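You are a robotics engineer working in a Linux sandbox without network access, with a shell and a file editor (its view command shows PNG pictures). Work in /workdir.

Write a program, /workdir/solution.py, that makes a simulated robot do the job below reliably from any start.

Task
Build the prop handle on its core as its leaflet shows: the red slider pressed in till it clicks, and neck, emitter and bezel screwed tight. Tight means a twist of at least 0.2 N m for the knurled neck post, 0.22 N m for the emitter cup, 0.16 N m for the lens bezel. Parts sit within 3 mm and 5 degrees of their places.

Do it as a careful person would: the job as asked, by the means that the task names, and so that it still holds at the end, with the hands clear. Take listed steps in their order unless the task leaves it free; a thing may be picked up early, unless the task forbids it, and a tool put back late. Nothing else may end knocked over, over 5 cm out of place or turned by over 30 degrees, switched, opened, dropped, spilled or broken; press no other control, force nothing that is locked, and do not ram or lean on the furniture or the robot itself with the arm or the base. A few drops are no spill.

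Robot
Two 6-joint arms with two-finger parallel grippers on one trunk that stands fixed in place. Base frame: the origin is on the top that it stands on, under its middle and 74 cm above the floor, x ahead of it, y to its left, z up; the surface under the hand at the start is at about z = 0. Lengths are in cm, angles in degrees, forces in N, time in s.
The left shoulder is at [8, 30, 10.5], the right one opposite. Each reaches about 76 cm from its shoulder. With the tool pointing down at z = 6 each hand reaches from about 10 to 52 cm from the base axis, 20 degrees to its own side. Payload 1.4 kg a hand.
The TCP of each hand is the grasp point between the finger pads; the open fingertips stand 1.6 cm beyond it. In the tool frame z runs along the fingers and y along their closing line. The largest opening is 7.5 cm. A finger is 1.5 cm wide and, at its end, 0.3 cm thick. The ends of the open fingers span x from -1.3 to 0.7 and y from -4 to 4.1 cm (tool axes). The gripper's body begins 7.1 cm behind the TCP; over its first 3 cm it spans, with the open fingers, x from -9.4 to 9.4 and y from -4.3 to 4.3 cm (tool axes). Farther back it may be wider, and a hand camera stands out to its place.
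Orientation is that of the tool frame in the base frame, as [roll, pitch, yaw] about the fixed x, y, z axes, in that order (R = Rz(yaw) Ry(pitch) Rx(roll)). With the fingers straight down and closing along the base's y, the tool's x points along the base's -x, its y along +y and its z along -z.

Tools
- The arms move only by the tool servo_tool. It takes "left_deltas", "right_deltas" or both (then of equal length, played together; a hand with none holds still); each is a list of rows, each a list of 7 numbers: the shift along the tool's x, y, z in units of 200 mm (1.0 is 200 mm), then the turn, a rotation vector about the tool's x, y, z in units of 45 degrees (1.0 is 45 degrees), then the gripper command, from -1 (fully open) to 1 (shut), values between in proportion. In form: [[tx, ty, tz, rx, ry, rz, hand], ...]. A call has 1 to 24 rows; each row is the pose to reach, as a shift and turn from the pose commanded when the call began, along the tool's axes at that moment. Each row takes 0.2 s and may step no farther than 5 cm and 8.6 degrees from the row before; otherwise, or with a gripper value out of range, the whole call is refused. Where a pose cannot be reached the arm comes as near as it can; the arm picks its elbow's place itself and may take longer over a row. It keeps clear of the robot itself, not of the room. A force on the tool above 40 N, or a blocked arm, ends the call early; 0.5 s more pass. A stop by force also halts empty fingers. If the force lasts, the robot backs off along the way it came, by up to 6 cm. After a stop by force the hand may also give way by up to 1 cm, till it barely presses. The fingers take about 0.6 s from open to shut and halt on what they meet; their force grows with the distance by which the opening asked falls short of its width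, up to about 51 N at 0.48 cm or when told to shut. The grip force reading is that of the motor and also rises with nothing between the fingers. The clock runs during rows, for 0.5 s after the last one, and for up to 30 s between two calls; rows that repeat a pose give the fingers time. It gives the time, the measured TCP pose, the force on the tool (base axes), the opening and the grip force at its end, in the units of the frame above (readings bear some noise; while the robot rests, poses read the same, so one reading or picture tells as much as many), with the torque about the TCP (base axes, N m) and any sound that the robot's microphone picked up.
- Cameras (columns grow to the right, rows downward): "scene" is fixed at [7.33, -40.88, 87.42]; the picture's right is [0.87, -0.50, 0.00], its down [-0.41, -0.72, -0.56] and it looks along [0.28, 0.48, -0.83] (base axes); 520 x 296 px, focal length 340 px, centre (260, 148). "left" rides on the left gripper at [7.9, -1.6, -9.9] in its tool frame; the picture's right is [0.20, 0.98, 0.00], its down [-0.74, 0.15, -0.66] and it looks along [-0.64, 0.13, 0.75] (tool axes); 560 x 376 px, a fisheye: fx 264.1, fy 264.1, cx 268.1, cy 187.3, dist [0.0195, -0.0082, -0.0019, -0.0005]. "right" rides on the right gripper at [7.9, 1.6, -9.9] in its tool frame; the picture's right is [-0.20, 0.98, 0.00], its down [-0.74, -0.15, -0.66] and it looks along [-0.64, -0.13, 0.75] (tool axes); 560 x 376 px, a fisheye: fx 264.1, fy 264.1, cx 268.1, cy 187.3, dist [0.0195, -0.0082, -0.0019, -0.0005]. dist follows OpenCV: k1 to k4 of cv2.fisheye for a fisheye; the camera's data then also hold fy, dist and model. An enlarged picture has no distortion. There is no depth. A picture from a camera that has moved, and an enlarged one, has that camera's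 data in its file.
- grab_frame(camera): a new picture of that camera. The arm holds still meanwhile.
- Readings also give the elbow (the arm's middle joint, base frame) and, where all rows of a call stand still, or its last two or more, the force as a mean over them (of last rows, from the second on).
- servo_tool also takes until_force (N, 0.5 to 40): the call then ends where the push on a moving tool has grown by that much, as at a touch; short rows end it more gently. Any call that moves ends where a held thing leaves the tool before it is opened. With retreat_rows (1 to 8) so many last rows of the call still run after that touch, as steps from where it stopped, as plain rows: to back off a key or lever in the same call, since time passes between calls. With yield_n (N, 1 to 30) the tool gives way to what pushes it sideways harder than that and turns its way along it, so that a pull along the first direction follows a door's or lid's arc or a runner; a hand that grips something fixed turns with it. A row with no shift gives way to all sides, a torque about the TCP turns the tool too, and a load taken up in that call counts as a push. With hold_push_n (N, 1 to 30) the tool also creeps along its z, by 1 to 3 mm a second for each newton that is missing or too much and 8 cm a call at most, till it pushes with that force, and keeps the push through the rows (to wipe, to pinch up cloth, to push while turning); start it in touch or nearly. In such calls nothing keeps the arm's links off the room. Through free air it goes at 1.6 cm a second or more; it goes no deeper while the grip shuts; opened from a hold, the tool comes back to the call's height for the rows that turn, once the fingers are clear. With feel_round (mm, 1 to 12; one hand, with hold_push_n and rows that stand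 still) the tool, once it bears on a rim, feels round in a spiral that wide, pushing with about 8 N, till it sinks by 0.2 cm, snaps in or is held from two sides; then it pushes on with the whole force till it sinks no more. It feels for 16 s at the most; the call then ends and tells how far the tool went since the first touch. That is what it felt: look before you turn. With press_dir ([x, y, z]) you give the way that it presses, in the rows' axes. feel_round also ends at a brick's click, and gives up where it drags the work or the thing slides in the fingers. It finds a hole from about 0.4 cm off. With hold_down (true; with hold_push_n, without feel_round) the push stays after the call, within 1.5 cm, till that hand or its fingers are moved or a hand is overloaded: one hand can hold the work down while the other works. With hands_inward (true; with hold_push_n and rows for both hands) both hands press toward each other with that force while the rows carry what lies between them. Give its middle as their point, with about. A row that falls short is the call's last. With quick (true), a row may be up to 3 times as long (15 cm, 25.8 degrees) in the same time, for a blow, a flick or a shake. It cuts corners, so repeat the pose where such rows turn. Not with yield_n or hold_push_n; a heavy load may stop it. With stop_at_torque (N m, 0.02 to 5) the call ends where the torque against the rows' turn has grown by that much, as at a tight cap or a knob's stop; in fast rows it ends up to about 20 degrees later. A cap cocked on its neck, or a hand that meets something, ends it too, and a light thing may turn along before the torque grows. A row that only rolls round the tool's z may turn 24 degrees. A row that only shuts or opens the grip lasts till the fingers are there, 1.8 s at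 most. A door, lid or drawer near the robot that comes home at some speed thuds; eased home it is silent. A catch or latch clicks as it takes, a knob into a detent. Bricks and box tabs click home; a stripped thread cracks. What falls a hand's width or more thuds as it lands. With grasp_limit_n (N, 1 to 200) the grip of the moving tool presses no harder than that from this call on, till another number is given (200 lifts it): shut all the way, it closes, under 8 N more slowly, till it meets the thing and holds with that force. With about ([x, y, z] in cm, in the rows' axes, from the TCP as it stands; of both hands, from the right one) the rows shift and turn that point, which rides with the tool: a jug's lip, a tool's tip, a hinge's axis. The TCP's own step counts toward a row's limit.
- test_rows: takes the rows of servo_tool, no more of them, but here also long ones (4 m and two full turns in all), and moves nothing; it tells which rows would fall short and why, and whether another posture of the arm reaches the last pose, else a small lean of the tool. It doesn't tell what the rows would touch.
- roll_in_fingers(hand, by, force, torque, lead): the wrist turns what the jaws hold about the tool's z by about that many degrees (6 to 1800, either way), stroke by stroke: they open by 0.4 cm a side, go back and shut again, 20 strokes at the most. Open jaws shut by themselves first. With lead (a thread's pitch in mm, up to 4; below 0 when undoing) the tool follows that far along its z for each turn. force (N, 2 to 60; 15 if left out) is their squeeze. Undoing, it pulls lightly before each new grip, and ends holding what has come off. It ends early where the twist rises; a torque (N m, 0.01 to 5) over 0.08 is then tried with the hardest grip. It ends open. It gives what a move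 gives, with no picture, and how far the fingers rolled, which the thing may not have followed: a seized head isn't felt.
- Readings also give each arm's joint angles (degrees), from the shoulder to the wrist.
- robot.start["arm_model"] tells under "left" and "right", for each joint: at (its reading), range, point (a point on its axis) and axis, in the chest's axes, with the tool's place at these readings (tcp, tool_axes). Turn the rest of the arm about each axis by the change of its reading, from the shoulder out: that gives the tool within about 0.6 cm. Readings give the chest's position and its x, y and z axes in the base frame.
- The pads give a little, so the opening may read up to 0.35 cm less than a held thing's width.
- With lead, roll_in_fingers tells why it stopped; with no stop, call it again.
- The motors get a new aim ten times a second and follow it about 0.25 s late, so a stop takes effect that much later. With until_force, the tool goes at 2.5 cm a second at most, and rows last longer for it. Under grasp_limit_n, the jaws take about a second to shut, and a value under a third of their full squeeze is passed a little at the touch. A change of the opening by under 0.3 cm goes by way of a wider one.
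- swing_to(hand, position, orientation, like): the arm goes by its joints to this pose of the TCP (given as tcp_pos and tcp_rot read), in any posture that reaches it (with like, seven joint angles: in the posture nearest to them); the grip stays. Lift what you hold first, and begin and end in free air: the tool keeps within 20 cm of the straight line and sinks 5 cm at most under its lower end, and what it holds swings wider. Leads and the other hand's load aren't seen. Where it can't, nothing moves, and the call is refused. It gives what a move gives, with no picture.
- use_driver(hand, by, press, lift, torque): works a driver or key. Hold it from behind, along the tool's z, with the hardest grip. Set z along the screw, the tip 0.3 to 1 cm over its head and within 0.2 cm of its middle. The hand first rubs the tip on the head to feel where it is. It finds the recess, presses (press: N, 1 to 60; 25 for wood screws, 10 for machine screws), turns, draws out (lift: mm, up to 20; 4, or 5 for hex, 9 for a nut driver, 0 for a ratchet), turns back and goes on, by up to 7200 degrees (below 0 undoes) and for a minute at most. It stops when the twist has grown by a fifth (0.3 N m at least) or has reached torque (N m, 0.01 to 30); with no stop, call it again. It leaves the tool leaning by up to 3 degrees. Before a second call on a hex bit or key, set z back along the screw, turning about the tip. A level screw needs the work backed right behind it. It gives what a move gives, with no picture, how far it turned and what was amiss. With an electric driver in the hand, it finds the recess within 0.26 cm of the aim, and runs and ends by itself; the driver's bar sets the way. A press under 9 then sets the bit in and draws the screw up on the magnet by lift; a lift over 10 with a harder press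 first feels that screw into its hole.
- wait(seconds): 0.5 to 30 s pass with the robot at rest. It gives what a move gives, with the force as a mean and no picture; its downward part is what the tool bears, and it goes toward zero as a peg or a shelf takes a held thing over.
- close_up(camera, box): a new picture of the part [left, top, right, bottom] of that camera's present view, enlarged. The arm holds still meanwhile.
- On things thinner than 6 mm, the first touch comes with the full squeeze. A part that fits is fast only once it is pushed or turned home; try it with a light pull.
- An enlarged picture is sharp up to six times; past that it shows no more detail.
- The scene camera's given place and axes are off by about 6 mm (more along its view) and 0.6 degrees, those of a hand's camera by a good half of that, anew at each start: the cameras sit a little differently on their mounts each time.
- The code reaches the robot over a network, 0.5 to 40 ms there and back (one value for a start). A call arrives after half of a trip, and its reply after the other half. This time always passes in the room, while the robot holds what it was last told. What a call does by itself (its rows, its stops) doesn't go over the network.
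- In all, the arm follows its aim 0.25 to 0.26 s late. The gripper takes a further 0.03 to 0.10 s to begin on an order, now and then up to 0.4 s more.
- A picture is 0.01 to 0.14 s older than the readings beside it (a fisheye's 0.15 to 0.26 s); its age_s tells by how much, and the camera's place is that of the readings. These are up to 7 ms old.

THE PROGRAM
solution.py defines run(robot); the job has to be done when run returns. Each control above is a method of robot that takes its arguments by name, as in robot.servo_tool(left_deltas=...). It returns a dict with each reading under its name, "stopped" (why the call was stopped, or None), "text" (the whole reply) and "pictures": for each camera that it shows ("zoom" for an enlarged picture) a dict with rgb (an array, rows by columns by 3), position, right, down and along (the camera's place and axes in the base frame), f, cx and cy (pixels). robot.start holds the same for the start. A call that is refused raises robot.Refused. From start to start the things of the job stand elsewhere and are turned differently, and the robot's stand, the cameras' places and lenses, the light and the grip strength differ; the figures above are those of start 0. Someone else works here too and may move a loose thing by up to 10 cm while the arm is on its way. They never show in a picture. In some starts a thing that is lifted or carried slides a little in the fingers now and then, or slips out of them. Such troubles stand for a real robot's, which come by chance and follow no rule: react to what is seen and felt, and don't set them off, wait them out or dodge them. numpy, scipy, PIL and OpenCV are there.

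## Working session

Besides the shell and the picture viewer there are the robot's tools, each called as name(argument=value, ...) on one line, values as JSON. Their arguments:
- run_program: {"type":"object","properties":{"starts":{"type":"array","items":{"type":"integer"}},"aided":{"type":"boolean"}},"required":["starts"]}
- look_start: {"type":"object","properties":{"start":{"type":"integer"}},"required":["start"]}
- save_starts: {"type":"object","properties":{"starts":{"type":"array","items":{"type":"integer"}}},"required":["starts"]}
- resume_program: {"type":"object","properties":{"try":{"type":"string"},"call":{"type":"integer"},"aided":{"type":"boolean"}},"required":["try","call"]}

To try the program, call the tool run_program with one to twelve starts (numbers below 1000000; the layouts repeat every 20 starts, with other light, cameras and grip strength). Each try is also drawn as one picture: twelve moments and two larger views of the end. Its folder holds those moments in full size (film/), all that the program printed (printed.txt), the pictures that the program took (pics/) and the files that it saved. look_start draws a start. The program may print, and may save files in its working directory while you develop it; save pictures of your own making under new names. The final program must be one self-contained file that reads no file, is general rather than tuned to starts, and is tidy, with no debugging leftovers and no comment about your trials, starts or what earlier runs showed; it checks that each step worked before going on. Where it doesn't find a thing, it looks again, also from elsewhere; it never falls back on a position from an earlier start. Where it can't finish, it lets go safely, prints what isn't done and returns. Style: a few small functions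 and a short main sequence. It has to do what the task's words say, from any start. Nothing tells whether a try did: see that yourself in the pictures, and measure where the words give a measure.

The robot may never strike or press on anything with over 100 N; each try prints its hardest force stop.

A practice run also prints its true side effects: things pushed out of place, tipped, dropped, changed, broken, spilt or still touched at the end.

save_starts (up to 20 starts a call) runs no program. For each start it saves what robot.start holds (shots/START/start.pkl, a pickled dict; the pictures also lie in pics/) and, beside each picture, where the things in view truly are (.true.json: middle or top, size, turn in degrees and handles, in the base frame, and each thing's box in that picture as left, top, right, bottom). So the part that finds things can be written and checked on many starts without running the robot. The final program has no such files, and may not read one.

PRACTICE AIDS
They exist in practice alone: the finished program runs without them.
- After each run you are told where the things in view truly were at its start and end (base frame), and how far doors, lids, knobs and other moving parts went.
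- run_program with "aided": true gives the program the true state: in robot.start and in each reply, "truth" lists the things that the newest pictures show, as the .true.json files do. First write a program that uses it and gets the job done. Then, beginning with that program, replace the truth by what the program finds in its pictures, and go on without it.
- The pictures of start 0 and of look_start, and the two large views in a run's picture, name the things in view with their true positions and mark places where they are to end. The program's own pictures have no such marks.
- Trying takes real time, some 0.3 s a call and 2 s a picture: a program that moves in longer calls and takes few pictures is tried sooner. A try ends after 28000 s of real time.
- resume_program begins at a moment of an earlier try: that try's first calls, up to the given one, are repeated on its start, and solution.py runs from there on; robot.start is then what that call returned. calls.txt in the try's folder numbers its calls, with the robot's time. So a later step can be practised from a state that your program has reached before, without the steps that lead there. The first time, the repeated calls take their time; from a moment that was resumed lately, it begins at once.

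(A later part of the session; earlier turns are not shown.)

```bash
cd /workdir && cat src/d_kit.py
```

```text
# ---------------------------------------------------------------- the kit

def ring(radius, height, chamfer=.08, hole=.46):
    return Lathe((hole, 0), (radius - chamfer, 0), (radius, chamfer), (radius, height - chamfer),
                 (radius - chamfer, height), (hole, height), (hole, 0))


def fin(radius):
    return Lathe((.46, 0), (.85, 0), (.85, .2), (radius - .06, .2), (radius, .26), (radius, .74), (radius - .06, .8),
                 (.85, .8), (.85, 1), (.46, 1), (.46, 0))


def post(top):
    """The profile of a post with a threaded end."""
    return (.395, top - 1.42), (.365, top - 1.4), (.365, top - .2), (.3, top), (0, top)


def wire(corners, height, radius):
    """Straight pieces of round wire that lie level, from corner to corner."""
    pieces = []
    for a, b in zip(np.array(corners), np.array(corners[1:])):
        side = np.r_[unit(b - a)[::-1] * [-1, 1], 0]
        section = [radius * (side * np.cos(t) + UP * np.sin(t)) for t in np.linspace(0, 2 * np.pi, 12, endpoint=False)]
        pieces.append(Hull([np.r_[end, height] + s for end in (a, b) for s in section]))
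    return pieces


SHAPES = {
    'belt ring': [ring(1.75, .5), *wire([(-.71, -1.4), (-.83, -3), (-.47, -3.34), (.47, -3.34), (.83, -3), (.71, -1.4)], .25, .17)],
    'collar': [ring(1.98, 1, .09)],
    'leather ring': [ring(1.735, 1.6, .12)],
    'brass spacer': [ring(1.8, .5)],
    'housing': [ring(1.75, 4.2), block((-3.12, -1.42), (-1.04, 1.04), (1.45, 4.18)),
                block((-2.83, -2.08), (-.75, .75), (4.17, 4.19), hollow=True)],
    'slider': [block((-.35, .35), (-.7, .7), (0, 2)), block((-.29, .29), (-.69, .69), (2, 3.57))],
    'copper ring': [ring(1.75, .7, .15)],
    'neck': [Lathe((0, 0), (1.28, 0), (1.34, .06), (1.34, 1.74), (1.28, 1.8), (.395, 1.8), *post(5.8))],
    'small fin': [fin(1.5)],
    'medium fin': [fin(1.9)],
    'large fin': [fin(2.3)],
    'cup': [Lathe((0, 0), (1.22, 0), (1.28, .06), (1.28, .6), (2.06, 1.28), (2.06, 2.42), (2.01, 2.57), (1.66, 2.57),
                  (1.66, 3.16), (1.42, 3.16), (1.42, 1.8), (0, 1.8))],
    'lamp': [Lathe((0, 0), (1.245, 0), (1.345, .1), (1.345, 2.22), (.94, 2.29), (.94, 1.7), (0, 1.7))],
    'lens': [Lathe((0, 0), (.86, 0), (.88, .02), (.88, .61), (1.325, .61), (1.325, 1.35), (1.02, 1.35), (1.02, 1.66), (.76, 1.86),
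                   (.4, 2), (0, 2.05))],
    'bezel': [Lathe((1.75, 0), (2.07, 0), (2.14, .08), (2.14, 2.62), (2.07, 2.7), (1.1, 2.7), (1.1, 2.3), (1.75, 2.3), (1.75, 0))],
    'core': [Lathe((0, 3.6), (.395, 3.6), *post(19.05))],
    'holder': [Lathe((0, 1.2), (4, 1.2), (4, 2.9), (3.8, 3.1), (0, 3.1))],
    'peg': [Lathe((0, 1.2), (.88, 1.2), (.88, 2), (.37, 2), (.37, 3.3), (0, 3.3))],
    'slider rest': [block((-1.16, 1.16), (-1.55, 1.55), (1.2, 2.35))],
    'lens rest': [block((-1.6, 1.6), (-1.6, 1.6), (1.2, 2))],
    'board': [block((-13.3, 38), (-43, 43), (0, 1.2))],
    'leaflet': [Hull([(x, y, z) for x, z in ((19.1, 1.2), (37, 30.5), (38, 1.2)) for y in (-21.5, 21.5)])],
    'table and walls': [block((-99, 99), (-99, 99), (-9, 0)), block((39, 60), (-99, 99), (0, 99)),
                        block((-99, 99), (-80, -57), (0, 99))],
    'trunk': [Lathe((0, 0), (6.3, 0), (6.3, 8), (4, 11), (4, 70), (0, 70)), block((-6, 12), (18.5, 41.5), (0, 7)),
              block((-6, 12), (-41.5, -18.5), (0, 7))],
}
# The leaflet: the parts in their order, and the height of each one's foot on the core.
LEAFLET = [('belt ring', 3.6), ('collar', 4.1), ('leather ring', 5.1), ('brass spacer', 6.7), ('leather ring', 7.2),
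           ('brass spacer', 8.8), ('leather ring', 9.3), ('brass spacer', 10.9), ('leather ring', 11.4), ('housing', 13),
           ('slider', 15.2), ('copper ring', 17.2), ('neck', 17.9), ('small fin', 19.7), ('medium fin', 20.7),
           ('large fin', 21.7), ('cup', 22.7), ('lamp', 24.5), ('lens', 26.2), ('bezel', 25.2)]
# Where the parts wait, on the kit's board. Lamp, lens and bezel lie anywhere.
PEGS = [('belt ring', 0, 11), ('collar', 7.8, 26), ('leather ring', -7.8, 18.5), ('leather ring', 7.8, 11),
        ('leather ring', 0, 18.5), ('leather ring', 7.8, 18.5), ('brass spacer', 0, 33.5), ('brass spacer', -7.8, 26),
        ('brass spacer', -7.8, 11), ('housing', 0, 26), ('copper ring', -7.8, -26.6), ('small fin', -7.8, -11),
        ('medium fin', 7.8, -26.6), ('large fin', 0, -11), ('neck', 0, -18.8), ('cup', 7.8, -18.8)]
# How high above its foot a part is gripped, and its width there.
GRIPS = {'belt ring': (.25, 3.35), 'collar': (.5, 3.8), 'leather ring': (.9, 3.3), 'brass spacer': (.25, 3.4),
         'housing': (3.8, 3.35), 'slider': (3.1, 1.4), 'copper ring': (.45, 3.3), 'neck': (1.85, 2.65),
         'small fin': (.55, 3), 'medium fin': (.55, 3.8), 'large fin': (.55, 4.6), 'cup': (2, 4.2), 'lamp': (2, 2.7),
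         'lens': (1.35, 2.67), 'bezel': (1.9, 4.25)}
# Gripped across, along their x, two parts have another middle and width.
ACROSS = {'housing': (-.73, 4.78), 'slider': (0, .58)}
CLOCKED = ('belt ring', 'housing', 'slider')
TWO_SIDED = ('belt ring', 'collar', 'leather ring', 'brass spacer', 'copper ring', 'small fin', 'medium fin', 'large fin')
# A screwed part's thread: its pitch (cm) and the least twist that makes it tight (N m).
SCREWED = {'neck': (.125, .2), 'cup': (.125, .22), 'bezel': (.15, .16)}
BOARD, PEG, THREAD = 1.2, 2., .5
# The parts' colours (see chroma) less the board's; the others are grey.
GREY, COLOURS = (-.2, 0, .2), {'leather ring': (.15, -.07, -.08), 'brass spacer': (.21, .17, -.38), 'neck': (.29, .17, -.46),
                               'slider': (.62, -.29, -.33), 'copper ring': (.33, 0, -.33), 'lamp': (-.55, -.05, .6),
                               'lens': (-.42, .35, .07), 'bezel': (.37, -.04, -.33)}


def body(name, p):
    return Body(name, SHAPES[name], pose(p))


class Kit:
    """What is known of the things: the parts that wait, the stack on the core, and what stands fixed."""

    def __init__(self, middle):
        def at(name, x=0., y=0., z=0.):
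            return body(name, np.r_[middle, 0] + (x, y, z))
        self.parts = [at(name, x, y, PEG) for name, x, y in PEGS] + [at('slider', 7.8, -11, BOARD)]
        self.holder, self.board, self.stack = at('holder', -.8, .07), at('board'), [at('core', -.8, .07)]
        self.fittings = [self.holder, at('slider rest', 7.8, -11), at('lens rest', 0, -26.6)] + [at('peg', x, y) for _, x, y in PEGS]
        self.room = [self.board, at('leaflet'), at('table and walls'), body('trunk', (0, 0, 0))]

    def ground(self, points, overhang=0.):
        """The height of the board or the table under some points."""
        return BOARD * (self.board.shapes[0].distance(points * [1, 1, 0] - self.board.p + BOARD / 2 * UP) < overhang)

    def levelled(self, part, eye):
        """A part that is seen to stand about upright on table, board or peg is taken to stand exactly so."""
        floor = min((0, BOARD, PEG), key=lambda z: abs(z - part.p[2]))
        if part.tilt > 4 or abs(floor - part.p[2]) > .4:
            return part
        middle = part.middle + (eye - part.middle) * (floor - part.p[2]) / (eye - part.middle)[2]
        return part.at(pose((*middle[:2], floor), rot(2, heading_of(part.T))))

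    def missing(self):
        """The names of the parts that neither wait at a known place nor sit on the core."""
        names = [name for name, _ in LEAFLET]
        for part in self.parts + self.stack[1:]:
            names.remove(part.name)
        return set(names)

    def seat(self, name, height):
        """The next part's pose on the stack, and how far above that it enters."""
        if name == 'slider':
            housing = self.stack[-1]
            return housing.T @ pose((-2.45, 0, height - housing.p[2])), housing.p[2] + housing.height - height
        return raised(self.stack[0].T, height), max(part.p[2] + part.height for part in self.stack) - height

    def free_places(self):
        """Level places on board and table with room for a part and the fingers."""
        places = np.array(list(product(range(14, 54, 2), range(-46, 48, 2), [0])), float)
        places[:, 2] = self.ground(places, 3)
        things = self.obstacles(self.board)
        return [place for place in places[places[:, 2] == self.ground(places, -3)]
                if all(thing.clearance(np.array([[*place + 3.6 * UP, 3.5], [*place + 2 * UP, 1.9]]), 0) >= 0 for thing in things)]

    def landmarks(self):
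        return self.parts + self.stack + [self.holder]

    def obstacles(self, but=None):
        return [thing for thing in self.room + self.stack + self.parts + self.fittings if thing is not but]


def chroma(logs):
    """The logarithms of a colour's channels, less their mean."""
    return logs - logs.mean(-1, keepdims=True)


def background(logs, seen):
    """The smooth colours of a surface that is seen at some cells of a grid, without what lies on it."""
    median = np.median(logs[seen], axis=0)
    weight = np.float32(seen & (np.linalg.norm(chroma(logs - median), axis=-1) < .2) & (np.abs(logs - median).mean(-1) < .6))
    return (cv2.blur(logs * weight[..., None], (45, 45)) + .01 * median) / (cv2.blur(weight, (45, 45))[..., None] + .01)


def strangers(view, kit, blockers, names, cell=.3):
    """Where a view shows something in the colour of one of these parts, before board or table: the largest first."""
    grid = np.stack(np.meshgrid(np.arange(-3, 66, cell), np.arange(-57, 60, cell), [0], indexing='ij'), -1)[:, :, 0]
    grid[..., 2] = kit.ground(grid) + .1
    free, on_board = np.linalg.norm(grid - view.eye, axis=-1) < 50, grid[..., 2] > BOARD
    free[free] = unhidden(view, grid[free], [*blockers, *kit.obstacles(kit.board)])
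    free = cv2.erode(free.astype(np.uint8), np.ones((3, 3))) > 0
    if (free & on_board).sum() < 100:
        return []
    logs = 2 * np.log(sample(cv2.GaussianBlur(view.tones, (0, 0), .7), view.project(grid).clip(0, view.size - 1)))
    board = background(logs, free & on_board)
    usual = np.where(on_board[..., None], board, background(logs, free & ~on_board) if (free & ~on_board).any() else board)
    change, found = np.linalg.norm(chroma(logs - usual), axis=-1), []
    odd = free & (change + .3 * np.abs((logs - usual).mean(-1)) > .27)
    for name in names:
        misfit = np.linalg.norm(chroma(logs - board) - COLOURS.get(name, GREY), axis=-1)
        mask = cv2.morphologyEx((odd & (misfit < np.minimum(change, .4))).astype(np.uint8), cv2.MORPH_CLOSE, np.ones((3, 3)))
        count, labels = cv2.connectedComponents(cv2.morphologyEx(mask, cv2.MORPH_OPEN, np.ones((3, 3))))
        blobs = [grid[labels == label] for label in range(1, count)]
        found += [(len(blob), name, blob.mean(0)) for blob in blobs if 1.5 < len(blob) * cell ** 2 < 70]
    return [blob[1:] for blob in sorted(found, key=lambda blob: -blob[0])]


def corners_of(shapes):
    """Points whose hull covers some shapes."""
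    turns = [rot(2, degrees) for degrees in range(0, 360, 15)]
    return np.concatenate([shape.corners if isinstance(shape, Hull) else [R @ (r, 0, z) for R in turns for r, z in shape.profile]
                           for shape in shapes])


def resting(name, R, place):
    """A part that is turned by R and stands with its middle over a place."""
    corners = corners_of(SHAPES[name]) @ R.T
    return Body(name, SHAPES[name], pose(place - [*(corners.min(0) + corners.max(0))[:2] / 2, corners[:, 2].min()], R))


def attitudes(name):
    """Ways in which a part may lie, some 25 degrees apart."""
    for tilt, count in ((0, 1), (20, 6), (55, 12), (90, 15), (125, 12), (160, 6), (180, 1))[:4 if name in TWO_SIDED else 7]:
        for spin in range(0, 180 if name == 'slider' else 360, 360 if name not in CLOCKED else 90 if tilt % 180 else 24):
            yield from (rot(2, yaw) @ rot(1, tilt) @ rot(2, spin) for yaw in np.arange(count) * 360 / count)


def refit(view, part, shift, turn, blockers):
    """A part as it fits a view near its given pose, and the fit."""
    fit = Fit([view], [part], part.middle, spread(shift, turn), blockers, guesses=2)
    return part.at(fit.motion @ part.T), fit


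def recognise(view, name, spot, kit, blockers, guess=None):
    """A part as it lies, if a view shows it in line with a spot. A guess at it is kept unless another way fits better."""
    def evidence(trial):
        return trial[1].count * (trial[1].score - (.36 if trial[0].tilt < 30 else .42))

    slope, small, trials = (view.eye - spot) / (view.eye - spot)[2], view.shrunk(2.5), []
    blockers = [*blockers, *kit.obstacles(guess)]
    for R in attitudes(name):
        rise = resting(name, R, spot * [1, 1, 0]).middle[2]
        ground = kit.ground(spot + slope * (rise + BOARD / 2 - spot[2]), .5)
        part = resting(name, R, spot + slope * (rise + ground - spot[2]) - rise * UP)
        trials.append(refit(small, part, [.7, .7, .4], 8, [other for other in blockers if other is not kit.board]))
    best = max((refit(view, part, .2, 3, blockers) for part, _ in sorted(trials, key=evidence)[-6:]), key=evidence)
    if guess:
        trial = refit(view, refit(view, guess, [.4, .4, .25], 4, blockers)[0], .2, 2, blockers)
        best = trial if evidence(trial) > .75 * evidence(best) else best
    return kit.levelled(best[0], view.eye) if evidence(best) > 10 else None
```

```bash
cd /workdir && cat src/e_plan.py; cat exp/e10.py; cat tools/build.sh; cat tools/dbg.py
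```

```text
# ---------------------------------------------------------------- planning moves

PAD = 1.1  # a part is gripped so far beyond the TCP
STEP = 7.2  # five such turns lead from one flat of a part to the next


def gripping(name, heading, lean):
    """The hand's pose in the frame of a part that it grips."""
    middle = ACROSS[name][0] if name in ACROSS and heading % 180 == 90 else 0
    return pose((middle, 0, GRIPS[name][0]), leaning(heading, lean)) @ pose((0, 0, -PAD))


def above(T, distance):
    """A pose of the hand from which it comes down on to T, square to its closing line."""
    return pose(distance * unit(UP - T[2, 1] * T[:3, 1])) @ T


def is_across(name, grasp):
    return name in ACROSS and abs(grasp[0, 1]) > .995


def width_of(name, grasp):
    """How wide a part is between the fingers."""
    return (ACROSS if is_across(name, grasp) else GRIPS)[name][1]


def bearing(arm, p):
    """The heading from the arm's shoulder to a point."""
    return np.degrees(np.arctan2(p[1] - SHOULDER[1] * arm.side, p[0] - SHOULDER[0]))


def fits(arm, poses, gap, obstacles, margin=.15, room=4):
    return all(arm.room(T) > room for T in poses) and all(arm.clearance(T, gap, obstacles, limit=margin) >= margin for T in poses)


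def reaches(arm, kit, part, grasp):
    """Whether the open fingers can come down round a part with this grasp."""
    G, width = above(part.T @ grasp, .15), width_of(part.name, grasp)
    if len(part.shapes) > 1 and isinstance(part.shapes[0], Lathe) and not is_across(part.name, grasp):
        lug = [Body('lug', [Hull(corners_of(part.shapes[1:]))], part.T)]
        if not (fits(arm, [G], width, lug, .05) and fits(arm, [G], width + 1.6, lug, .35)):
            return False
    return fits(arm, [G, above(G, 2), above(G, 5)], width + 1.6, kit.obstacles(part), .1)


def grasps(arms, kit, part, leans, whim):
    """Arms and grasps with which a part can be taken as it lies: the handiest first, give or take whim."""
    options, random = [], np.random.default_rng(whim)
    for heading, lean in product(range(-180, 180, 90 if part.name == 'slider' else 9), leans):
        G = part.T @ gripping(part.name, heading, lean)
        tips = apply(G, list(product((-.66, .66), np.array([-.5, .5]) * (GRIPS[part.name][1] + 2.2), [1.6])))
        lift, slant = max(0, (kit.ground(tips, .2) - tips[:, 2]).max()), angle(G[:3, 2], -UP)
        if lift < .65 and abs(G[2, 1]) < .4 and slant < 55:
            cost = 3 * abs(slant - 40) + 100 * (lift + abs(G[2, 1])) + 25 * (heading % 36 != 18) + 15 * (heading % 2)
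            options += [(cost + abs(wrapped(heading_of(G) - bearing(arm, part.p))) - 3 * arm.side * part.p[1] + 40 * whim * random.random(),
                         arm, inv(part.T) @ above(G, lift)) for arm in arms]
    return ((arm, grasp) for _, arm, grasp in sorted(options, key=lambda option: option[0]) if reaches(arm, kit, part, grasp))


def seats_for(arm, kit, name, grasp, seat, entry):
    """The widest range of turns of a seat, clockwise and a STEP apart, to which an arm can bring a part with this grasp."""
    def works(turn):
        way = [raised(seat @ pose(R=rot(2, turn)), dz) @ grasp for dz in (entry + 3, entry, max(entry - 1.5, 0))]
        return fits(arm, way, width_of(name, grasp) + 1, kit.obstacles(), .05, 5)

    natural = bearing(arm, seat[:3, 3]) - heading_of(seat @ grasp)
    good = np.array([turn for turn in ([0] if name in CLOCKED else natural - STEP * np.arange(-10, 11)) if works(turn)])
    return [seat @ pose(R=rot(2, turn)) for turn in max(np.split(good, np.flatnonzero(np.diff(good) < -1.5 * STEP) + 1), key=len)]


def placing(arm, kit, load):
    """A held part as the arm can put it down on a free place: upright, or else lying with its top toward the arm."""
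    options, grasp = [], inv(load.T)
    for place in kit.free_places():
        toward, distance = bearing(arm, place), np.linalg.norm(place[:2] - (SHOULDER[0], SHOULDER[1] * arm.side))
        for turn, lean in product(range(-90, 91, 30), (0, 15, 30, 45)) if 24 < distance < 42 else ():
            R = leaning(toward + turn, lean) @ load.T[:3, :3]
            tilt = angle(R[:, 2] * (np.sign(R[2, 2]) if load.name in TWO_SIDED else 1), UP)
            if tilt < (45 if load.name in TWO_SIDED else 25) and load.name != 'slider':
                options.append((tilt + .2 * abs(turn) + abs(distance - 33), R, place))
            elif abs(tilt - 90) < 15:
                options.append((60 + angle(-R[:, 2], rot(2, toward)[:, 0]) + .2 * abs(turn) + abs(distance - 33), R, place))
    for _, R, place in sorted(options, key=lambda option: option[0]):
        part = resting(load.name, R, place)
        if fits(arm, [raised(part.T, dz) @ grasp for dz in (.5, 4)], width_of(load.name, grasp) + 1.2, kit.obstacles(), .1):
            return part
    raise Trouble(f'there is no place to put the {load.name} down')


def hands_at(arm, corners, spacing=1.5):
    """The hand's poses on the way through some sets of joint angles."""
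    poses = []
    for a, b in zip(corners, corners[1:]):
        n = int(np.abs(b - a) @ [.8, .8, .7, .4, .3, .15] / spacing / 1.3) + 1
        poses += [arm.model.tool(q, 0) for q in np.linspace(a, b, n + 1)[1:]]
    return poses


def route(arm, goal, obstacles, load=None):
    """A way by the joints to a pose that keeps clear of the obstacles: the shortest of some random ones."""
    ends, gap, random = (arm.target, goal), max(arm.gap, arm.opening), np.random.default_rng(0)
    first, last = (arm.model.aim(T, 0) for T in ends)
    spare = [arm.clearance(T, gap, obstacles, load) - .1 for T in ends]

    def clear(T):
        need = min(1.5, *(s + .25 * np.linalg.norm((T - end)[:3, 3]) for s, end in zip(spare, ends)))
        return arm.clearance(T, gap, obstacles, load, need) >= need

    def detour(size):
        shares = np.sort(random.uniform(0, 1, random.integers(1, 3)))
        offset = size * (random.normal(size=6) * [1, .7, .7, 1, 1, .5] + [0, -1, -.3, .5, 0, 0])
        return [first, *(np.clip(first + s * (last - first) + offset, *(LIMITS + [[6], [-6]])) for s in shares), last]

    ways = [[first, last]] + [detour(size) for size in np.linspace(3, 28, 400)]
    for way in sorted(ways, key=lambda way: np.linalg.norm(np.diff(way, axis=0) * [1, 1, 1, .5, .4, .2], axis=1).sum()):
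        poses = hands_at(arm, way)
        if all(clear(T) for start in (2, 0, 1, 3) for T in poses[start::4]):
            return hands_at(arm, way, 3.)
    raise Trouble(f'the {arm.name} arm finds no free way')


import re
START=int((re.findall(r'start(\d+)',os.getcwd()) or [-1])[-1])
DROPS={}
_run=run
def print(*a,**k):
    import builtins; builtins.print(*a,**k)
    if not k: TRACE('SAY',*a)
say=print
def run(robot):
    robot=Spy(robot); TRACE('cwd',os.getcwd(),START); drops=list(DROPS.get(START,())); rnd=np.random.default_rng(abs(START))
    wrap(Workshop,'tighten',lambda w,r,b,dt,a,*k:TRACE('TIGHT',r,k[-1]))
    def before(w,name,z): TAG[0]=name; TRACE('MOUNT',name,robot.last['time'])
    def after(w,r,b,dt,name,z):
        if robot.truth and (name in SCREWED or name in ('lamp','lens','slider')): things(w,w.other(w.worker),w.kit.stack[0].p+(z-6)*UP,('belt','housing',name),14)
    wrap(Workshop,'mount',after,before)
    _travel=Workshop.travel
    def travel(w,arm,goal,**k):
        if arm.load and arm.load.name in drops:
            drops.remove(arm.load.name); way=route(arm,goal,w.around(arm),arm.load); arm.follow(way[:max(1,int(len(way)*rnd.uniform(.2,.75)))]); arm.grip(arm.gap+1); arm.grip(0)
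            raise Trouble(f'test drop of the {arm.load.name} at {arm.T[:3,3]}')
        return _travel(w,arm,goal,**k)
    Workshop.travel=travel
    try: _run(robot)
    except Exception:
        import traceback; say(traceback.format_exc()[-600:])
    robot.grab_frame(camera='scene')
#!/bin/bash
# usage: build.sh [experiment.py]
cd /workdir; cat src/*.py tools/dbg.py > tools/lib.py; cat tools/lib.py $1 > solution.py; python3 -m py_compile solution.py

# ======== development hooks
import pickle, time, os
np.set_printoptions(precision=2,suppress=True,linewidth=200)
LOG=[]; NFIT=[0]; TAG=['']; NCALL=[0]
def draw(view,bodies,blockers=(),col=(255,0,255),im=None,scale=1):
    if im is None: im=cv2.resize(view.rgb,None,fx=scale,fy=scale,interpolation=cv2.INTER_CUBIC)
    for u in outline(view,bodies,blockers,5/scale)[1]: cv2.circle(im,tuple(np.round(((u+.5)*scale-.5)*16).astype(int)),10,col,-1,shift=4)
    return im
def slim(v):
    w=copy.copy(v); w.rgb=cv2.imencode('.png',v.rgb)[1]; w.tones=w.gradients=None; return w.__dict__
def bslim(bs): return [(b.name,b.T.copy()) for b in bs if hasattr(b,'name')]
_init=Fit.__init__
def _fit(self,views,bodies,origin,C,blockers=(),*a,**k):
    t=time.process_time(); _init(self,views,bodies,origin,C,blockers,*a,**k)
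    if OFFLINE: return
    os.makedirs('fits',exist_ok=True); n=NFIT[0]; NFIT[0]+=1
    ims=[draw(v,self.moved(self.x),blockers) for v in views]; h=max(i.shape[0] for i in ims)
    im=np.hstack([np.pad(i if i.shape[0]==296 else i[::-1,::-1],((0,h-i.shape[0]),(0,0),(0,0))) for i in ims])[...,::-1].copy()
    name=bodies[0].name if len(bodies)==1 else f'{len(bodies)} bodies'
    cv2.putText(im,f'{n} c{NCALL[0]} {TAG[0]} {name} s={self.score:.2f}',(3,14),0,.5,(0,255,255),1); cv2.imwrite(f'fits/{n:03d}.jpg',im)
    pickle.dump(dict(views=[slim(v) for v in views],bodies=bslim(bodies),origin=origin,C=C,blockers=bslim(blockers),x=self.x,score=self.score),open(f'fits/{n:03d}.pkl','wb'))
    TRACE(f'fit {n} {name} s={self.score:.2f} x={self.x[:3]} {np.degrees(self.x[3:])} cpu {time.process_time()-t:.1f}')
Fit.__init__=_fit
OFFLINE=False
def TRACE(*a):
    with open('trace.txt','a') as f: print(f'[{NCALL[0]}]',*a,file=f)
def say(*a): print(*a); TRACE(*a)
class Spy:
    def __init__(s,robot): s.robot=robot; s.start=robot.start; s.Refused=robot.Refused; s.last=robot.start; s.truth={}
    def __getattr__(s,k):
        f=getattr(s.robot,k)
        def g(**kw):
            NCALL[0]+=1; r=f(**kw)
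            if r.get('truth'): s.truth=r['truth']
            if 'time' in r and 'left_tcp_pos' in r:
                s.last=r; n='left' if 'left_deltas' in kw or kw.get('hand')=='left' else 'right'
                extra=[l for l in r['text'].split('\n') if not l.startswith(('left_','right_','time','chest')) and 'joints allow' not in l]
                TRACE(k,n[0],len(kw.get(n+'_deltas',())),{a:b for a,b in kw.items() if 'deltas' not in a} or '','t',r['time'],'p',r[n+'_tcp_pos'],'F',r[n+'_contact_force'],'M',r[n+'_moment'],'gap',r[n+'_finger_gap'],r[n+'_finger_force'],'|',r['stopped'] or '',' '.join(extra)[:400])
            return r
        return g
def save(): pickle.dump(LOG,open('log.pkl','wb'))
import base64,zlib
def truth(robot,name,near):
    ts=robot.truth; ts=ts['things'] if isinstance(ts,dict) and 'things' in ts else ts
    ts=[t for t in ts if name.split()[0] in t['name'] and not (name=='lens' and 'bezel' in t['name'])]
    if ts: t=min(ts,key=lambda t:np.linalg.norm(np.array(t['centre'])-near)); return (t['centre'],t['yaw'],t['tilt'])
def wrap(cls,name,after=None,before=None):
    f=getattr(cls,name)
    def g(self,*a,**k):
        b=before(self,*a,**k) if before else None
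        t=time.process_time(); r=f(self,*a,**k)
        if after: after(self,r,b,time.process_time()-t,*a,**k)
        return r
    setattr(cls,name,g)
def _meas(w,r,b,dt,arm,point,doubt):
    P=arm.T@arm.load.T; x=twist_between(b,P); tr=truth(w.robot,arm.load.name,point)
    TRACE('MEASURE',arm.load.name,'seen',r,'change',x[:3],np.degrees(x[3:]),'at',P[:3,3]-w.kit.stack[0].p,'tilt',round(angle(P[:3,2],UP),1),tr or '')
wrap(Workshop,'measure',_meas,lambda w,arm,*a:arm.T@arm.load.T)
wrap(Workshop,'choose',lambda w,r,b,dt,part,*a:TRACE('CHOOSE',part.name,r[0].name,'heading',round(heading_of(part.T@r[1])),'lean',round(180-angle(r[1][:3,2],UP)),'cpu',round(dt,1)))
wrap(Workshop,'travel',lambda w,r,b,dt,arm,goal,**k:TRACE('TRAVEL',arm.name,goal[:3,3],round(heading_of(goal)),'cpu',round(dt,1)))
wrap(Workshop,'lead_down',lambda w,r,b,dt,arm,seat,*a:TRACE('DOWN',arm.load.name,(arm.T@arm.load.T)[:3,3]-seat[:3,3],a))
wrap(Workshop,'check_seat',lambda w,r,b,dt,arm,**k:TRACE('SEAT',w.kit.stack[-1].name,round(heading_of(w.kit.stack[-1].T),1),truth(w.robot,w.kit.stack[-1].name,w.kit.stack[-1].p) or ''))
wrap(Workshop,'set_down',lambda w,r,b,dt,arm:TRACE('SETDOWN',arm.T[:3,3],'cpu',round(dt,1)))
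wrap(Workshop,'pick',None,lambda w,arm,part,g:TRACE('PICK',part.name,arm.name,part.middle,'tilt',round(part.tilt),'heading',round(heading_of(part.T@g)),'slant',round(angle((part.T@g)[:3,2],-UP)),'lean',round(180-angle(g[:3,2],UP))))
def things(w,eye,point,keys,r=7):
    eye.look(point,r); ts=w.robot.truth; ts=ts['things'] if isinstance(ts,dict) and 'things' in ts else ts
    TRACE('TRUTH',[(t['name'],t['centre'],t['yaw'],t['tilt']) for t in ts if any(k in t['name'] for k in keys)])
_rec=recognise
def recognise(view,name,spot,kit,blockers,guess=None):
    global OFFLINE
    was,OFFLINE=OFFLINE,True; t=time.process_time(); p=_rec(view,name,spot,kit,blockers,guess); OFFLINE=was
    if not was:
        os.makedirs('rec',exist_ok=True); pickle.dump(dict(view=slim(view),name=name,spot=spot,K=kit.board.p[:2],parts=bslim([q for q in kit.parts if q is not guess]),guess=guess and guess.T,blockers=bslim(blockers),stack=bslim(kit.stack)),open(f'rec/{NCALL[0]:04d}.pkl','wb'))
        cv2.imwrite(f'rec/{NCALL[0]:04d}.jpg',draw(view,[p] if p else [body('peg',spot-2*UP)],blockers)[::-1,::-1,::-1])
        TRACE('RECOGNISE',name,spot,p and (p.middle,round(angle(p.T[:3,2],UP))),'cpu',round(time.process_time()-t,1))
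    return p
wrap(Arm,'servo',lambda a,r,b,dt,commands,**k:LOG.append(dict(n=NCALL[0],side=a.side,cmd=inverse(commands[-1],a.side),q=a.q,F=a.force,M=a.moment,stopped=r['stopped'],opt=k,T=a.T,gap=a.gap)))
def dump(w,extra=None):
    B=lambda bs:[(b.name,b.T) for b in bs]
    d=dict(K=w.kit.board.p[:2],parts=B(w.kit.parts),stack=B(w.kit.stack),n=NCALL[0],extra=extra,kit={k:v for k,v in w.kit.__dict__.items() if k not in('parts','stack','holder','board','fittings','room')},arms=[])
    for a in w.arms:
        e={k:v for k,v in a.__dict__.items() if k not in('robot','fisheye','model','load')}
        e['fish']={k:v for k,v in a.fisheye.__dict__.items() if k not in('rgb','tones','gradients')}; e['model']=a.model.__dict__; e['load']=a.load and (a.load.name,a.load.T); d['arms'].append(e)
    os.makedirs('ck',exist_ok=True); pickle.dump(d,open(f'ck/{NCALL[0]:04d}_{extra}.pkl','wb'))
def undump(robot,ds):
    d=min(ds,key=lambda d:sum(np.linalg.norm(e['reading'][:3,3]-robot.start[e['name']+'_tcp_pos']) for e in d['arms']))
    w=Workshop.__new__(Workshop); w.robot=robot; w.kit=Kit(d['K']); B=lambda l:[Body(n,SHAPES[n],T) for n,T in l]
    w.kit.parts,w.kit.stack=B(d['parts']),B(d['stack']); w.kit.__dict__.update(d['kit']); NCALL[0]=d['n']; w.arms=[]
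    for e in d['arms']:
        a=Arm.__new__(Arm); a.heard=''; a.__dict__.update(e); a.robot=robot; a.fisheye=View.__new__(View); a.fisheye.__dict__.update(e['fish'])
        a.model=Calibration.__new__(Calibration); a.model.__dict__.update(e['model']); a.load=e['load'] and B([e['load']])[0]; w.arms.append(a)
    return w
```

```bash
cd /workdir && sed -n 1,230p src/f_job.py
```

```text
# ---------------------------------------------------------------- the work

# Where a hand stands to look over the table: x, y to its own side, z and heading.
LOOKOUTS = [(20, 16, 15, -30), (26, 26, 15, 0), (24, 20, 15, -85), (26, 36, 14, 55), (38, 24, 14, -60), (26, 20, 13, -125),
            (24, 40, 12, 100)]


class Workshop:
    """The two arms at the kit."""

    def __init__(self, robot):
        self.robot, self.kit = robot, Kit((33, 3))
        self.arms = [Arm(robot, 'left'), Arm(robot, 'right')]
        self.worker = self.arms[0]  # the arm that has last gone for a part
        self.mishaps, self.caught = 0, False  # with the present part; caught: by its thread or latch

    def other(self, arm):
        return self.arms[arm is self.arms[0]]

    def around(self, arm):
        """All that an arm has to keep clear of; the other arm comes last."""
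        other = self.other(arm)
        return self.kit.obstacles() + [Spheres(other.spheres(other.T, other.gap) + [0, 0, 0, 2])]

    def hands(self):
        return [finger for arm in self.arms for finger in arm.fingers()]

    def travel(self, arm, goal, rest=3):
        arm.watching = None
        reply = arm.follow(route(arm, goal, self.around(arm), arm.load), rest=rest)
        if reply['stopped']:
            raise Trouble(f'the {arm.name} arm was stopped on its way: {reply["stopped"]}')

    def room_for(self, arm, T, work, enough):
        """How far an arm at a pose keeps from the other arm at some poses (work), if that is not enough."""
        return min(Spheres(self.other(arm).spheres(W, OPEN)).clearance(arm.spheres(T, OPEN), enough) for W in work)

    def park(self, arm, work=()):
        """Takes an arm back to its side, away from the other arm and its next poses."""
        rests = [pose((x, y * arm.side, 17), leaning(heading * arm.side, 30)) for x, y, heading in ((26, 32, 0), (24, 42, 35))]
        work = [self.other(arm).T, *work]
        self.travel(arm, max(rests, key=lambda T: self.room_for(arm, T, work, 6 + 3 * self.mishaps)), rest=0)

    def make_way(self, arm, work):
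        """Parks the other arm, if it is near these poses of an arm."""
        other, enough = self.other(arm), 3.5 + 3 * self.mishaps
        if self.room_for(other, other.T, work, enough) < enough:
            self.park(other, work)

    # ------------------------------------------------------------ finding

    def find_kit(self):
        """Finds the kit in a hand camera's view: the best of some fits that begin at several places in front of the robot."""
        for x, y, heading in ((22, 26, -25), (26, 30, -50), (24, 28, 0)):
            for arm in self.arms:
                self.travel(arm, pose((x, y * arm.side, 15), leaning(heading * arm.side, 0)))
                view, (J, _) = arm.look(), arm.model.camera_errors(arm.q, arm.play)
                C, guesses = J @ arm.model.C @ J.T + spread([3, 2.5, 0], 0), [(32, y) for y in range(-9, 22, 6)]
                trials = [(Fit([view], Kit(guess).landmarks(), view.eye, C, arm.fingers()), guess) for guess in guesses]
                fit, guess = max(trials, key=lambda trial: trial[0].score)
                if fit.score > .45:
                    return Kit(guess + (fit.x[:3] @ fit.motion[:3, :3])[:2])
        raise Trouble('the kit is not to be seen')

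    def calibrate(self, arm):
        """Looks at the kit from several sides, to learn how the arm differs from its readings."""
        self.travel(arm, pose((30, 28 * arm.side, 15), leaning(0, 30)))
        arm.find_fingers()
        good = 0
        for x, y, z, heading, lean in [(4, 22, 12, 0, 0), (2, 19, 11, -45, 15), (-5, 24, 10, 10, 35), (-5, 26, 17, -20, 20),
                                       (0, 15, 21, -45, 40), (-2, 25, 11, -60, 35), (-8, 16, 14, 0, 25), (4, 30, 14, -40, 25)]:
            T = pose(self.kit.board.p + (x, y * arm.side, z), leaning(heading * arm.side, lean))
            if good < 6 and fits(arm, [T], OPEN, self.around(arm), 1.):
                self.travel(arm, T)
                good += arm.register(arm.look(), self.kit.landmarks(), self.hands()) is not None
        self.park(arm)
        if good < 3:
            raise Trouble(f'the {arm.name} camera does not find the kit')

    def survey(self):
        """Finds the kit, calibrates both arms on it, and finds the parts that lie loose."""
        self.kit = self.find_kit()
        for arm in self.arms:
            self.calibrate(arm)
        self.search()

    def lookouts(self, near):
        """Arms and their poses from which the table is seen: at first over a point, if one is given, and round it."""
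        shift, close = np.random.default_rng(self.mishaps).normal(size=4) * min(self.mishaps, 2), []
        posts = [(arm, pose((x, y * arm.side, z) + shift[:3] * [1.5, 1.5, 0], leaning(heading * arm.side + 8 * shift[3], 0)))
                 for x, y, z, heading in LOOKOUTS for arm in self.arms[::-1]]
        if near is None:
            return posts
        for turn, arm in product((0, 50, -50), (self.worker, self.other(self.worker))):
            heading = bearing(arm, near) + turn + 8 * shift[3]
            close.append((arm, pose(near * [1, 1, 0] + rot(2, heading) @ (-5, 0, 14), leaning(heading, 5))))
        return close + sorted(posts, key=lambda post: np.linalg.norm(post[1][:3, 3] - near))

    def search(self, near=None):
        """Looks over the table from one place after another, till no part is missing."""
        for arm, T in self.lookouts(near):
            if self.kit.missing() and fits(arm, [T], OPEN, self.kit.obstacles(), 1., 2):
                try:
                    self.make_way(arm, [T])
                    arm.opening = OPEN
                    self.travel(arm, T)
                except Trouble:
                    continue
                self.spot(arm)

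    def spot(self, arm):
        """Takes a close look at all that has the colour of a missing part, and notes the parts that it finds."""
        view, blockers = arm.look(), arm.fingers() + self.around(arm)[-1:]
        arm.register(view, self.kit.landmarks(), blockers)
        for name, spot in strangers(view, self.kit, blockers, sorted(self.kit.missing())):
            part = name in self.kit.missing() and recognise(arm.look(spot, 5), name, spot, self.kit, blockers)
            if part:
                part.loose = True
                self.kit.parts.insert(0, part)

    def sight(self, arm, part):
        """Looks whether a waiting part is where it was taken to be, and corrects its pose."""
        arm.register(arm.look(), self.kit.landmarks(), self.hands())
        view = arm.look(part.middle, 4.5)
        if part.loose:
            seen = recognise(view, part.name, part.middle, self.kit, self.hands(), part)
        else:
            others = [other for other in self.kit.landmarks() if other is not part] + self.kit.fittings[:3] + [self.kit.board]
            seen, fit = refit(view, part, [.4, .4, .08], [.7, .7, 3], self.hands() + others)
            seen = self.kit.levelled(seen, view.eye) if fit.score > .35 else None
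        if seen is None:
            if part.loose or self.mishaps:
                self.kit.parts.remove(part)
            raise Trouble(f'the {part.name} is not where it was')
        change, part.T = twist_between(part.T, seen.T, part.middle), seen.T
        if np.linalg.norm(change[:3]) > 1.2 or np.degrees(np.linalg.norm(change[3:])) > 10:
            raise Trouble(f'the {part.name} lies otherwise than it seemed')

    # ------------------------------------------------------------ picking up and putting down

    def pick(self, arm, part, grasp):
        """Takes a waiting part and lifts it clear."""
        self.worker = arm
        self.make_way(arm, [above(part.T @ grasp, distance) for distance in (0, 6)])
        arm.opening = width_of(part.name, grasp) + 1.6
        self.travel(arm, above(part.T @ grasp, 4))
        self.sight(arm, part)
        G = part.T @ grasp
        arm.follow([above(G, 1.2)], step=1.5, rest=1)
        if arm.follow([G], step=.4, until_force=8)['stopped'] and np.linalg.norm((arm.T - G)[:3, 3]) > .3:
            arm.follow([above(G, 4)])
            raise Trouble(f'the fingers met something at the {part.name}')
        arm.settle(G, .12)
        arm.grip(0, grasp_limit_n=200)
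        arm.load = part.at(inv(arm.T) @ part.T)
        arm.load.T[1, 3] -= apply(arm.load.T @ grasp, PAD * UP)[1]
        if arm.holds():
            arm.follow([raised(arm.T, 1.8)], step=.6, free=False)
        if not arm.holds():
            arm.load = None
            arm.grip(width_of(part.name, grasp) + 1.6)
            arm.follow([above(G, 4)], step=2)
            if self.mishaps % 2:
                self.kit.parts.remove(part)
            raise Trouble(f'the fingers have missed the {part.name}')
        self.kit.parts.remove(part)
        on_core = np.linalg.norm((part.p - self.kit.stack[0].p)[:2]) < 1
        arm.follow([raised(arm.target, max(4, on_core * (self.kit.stack[0].height - part.p[2])))], step=1 if on_core else 2)
        self.check_grip(arm)

    def check_grip(self, arm):
        if not arm.holds():
            raise Trouble(f'the {arm.load.name} has slipped from the fingers')

    def let_go(self, arm):
        """Opens the fingers and draws the hand back."""
        arm.load = None
        arm.grip(arm.gap + 1.2)
        here = arm.T
        away = [pose(rot(2, heading_of(here)) @ (-4.5, 0, dz)) @ here for dz in (2.5, 1, 4, 0)]
        arm.follow([max(away, key=lambda T: min(arm.clearance(T, arm.gap, self.around(arm), limit=1.), arm.room(T) / 4))], step=1.5, rest=3)

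    def set_down(self, arm):
        """Puts the held part on a free place. It may topple there, so it counts as missing."""
        G = placing(arm, self.kit, arm.load).T @ inv(arm.load.T)
        self.make_way(arm, [G, raised(G, 6)])
        self.travel(arm, raised(G, 4), rest=0)
        arm.follow([raised(G, 1.2)], step=1.5, rest=1)
        arm.follow([raised(G, .1)], step=.3, until_force=4)
        arm.load = None
        arm.grip(arm.gap + 1.2)
        arm.follow([raised(G, 4)], step=1.5)

    def rearrange(self, part):
        """Lays a part down in a handier way."""
        for arm, grasp in grasps(self.arms, self.kit, part, range(-180, 180, 15), self.mishaps):
            try:
                placing(arm, self.kit, part.at(inv(grasp)))
            except Trouble:
                continue
            self.pick(arm, part, grasp)
            return self.set_down(arm)
        self.kit.parts.remove(part)

    # ------------------------------------------------------------ leading a part to its seat

    def choose(self, part, seat, entry):
        """An arm and a grasp for a part, and the seats to which they can bring it."""
        for arm, grasp in grasps(self.arms, self.kit, part, range(25, 50, 5), self.mishaps):
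            seats = seats_for(arm, self.kit, part.name, grasp, seat, entry)
            if len(seats) > (10 if part.name in SCREWED else 0 if part.name in CLOCKED else 3):
                return arm, grasp, seats
        self.rearrange(part)
        raise Trouble(f'no grasp fits the {part.name} as it lay')

    def watch(self, arm, point, work):
        """Brings an arm to where its camera sees a point from the side of the other hand's poses (work)."""
        best = heading_of(work[0]) - 85 * arm.side
        if arm.watching is not None and abs(arm.watching[0] - best) < 25 and np.linalg.norm(arm.watching[1] - point) < 3:
            if self.room_for(arm, arm.T, work, 3.5) >= 3.5:
                return
        for heading in sorted(range(-120, 121, 10), key=lambda h: abs(h - best) + .3 * abs(h - bearing(arm, point))):
            for distance, height, lean in ((11, 9, 48), (14, 10, 50), (7, 8, 50), (13, -6, 63), (9, -4, 63)):
                T = pose(point + rot(2, heading) @ (-distance, 0, height), leaning(heading, lean))
                if fits(arm, [T], OPEN, self.kit.obstacles(), 1.) and self.room_for(arm, T, work, 4) >= 4:
                    arm.opening = OPEN
                    self.travel(arm, T)
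                    arm.watching = heading, point
                    return
        raise Trouble(f'the {arm.name} arm finds no place to watch from')
```

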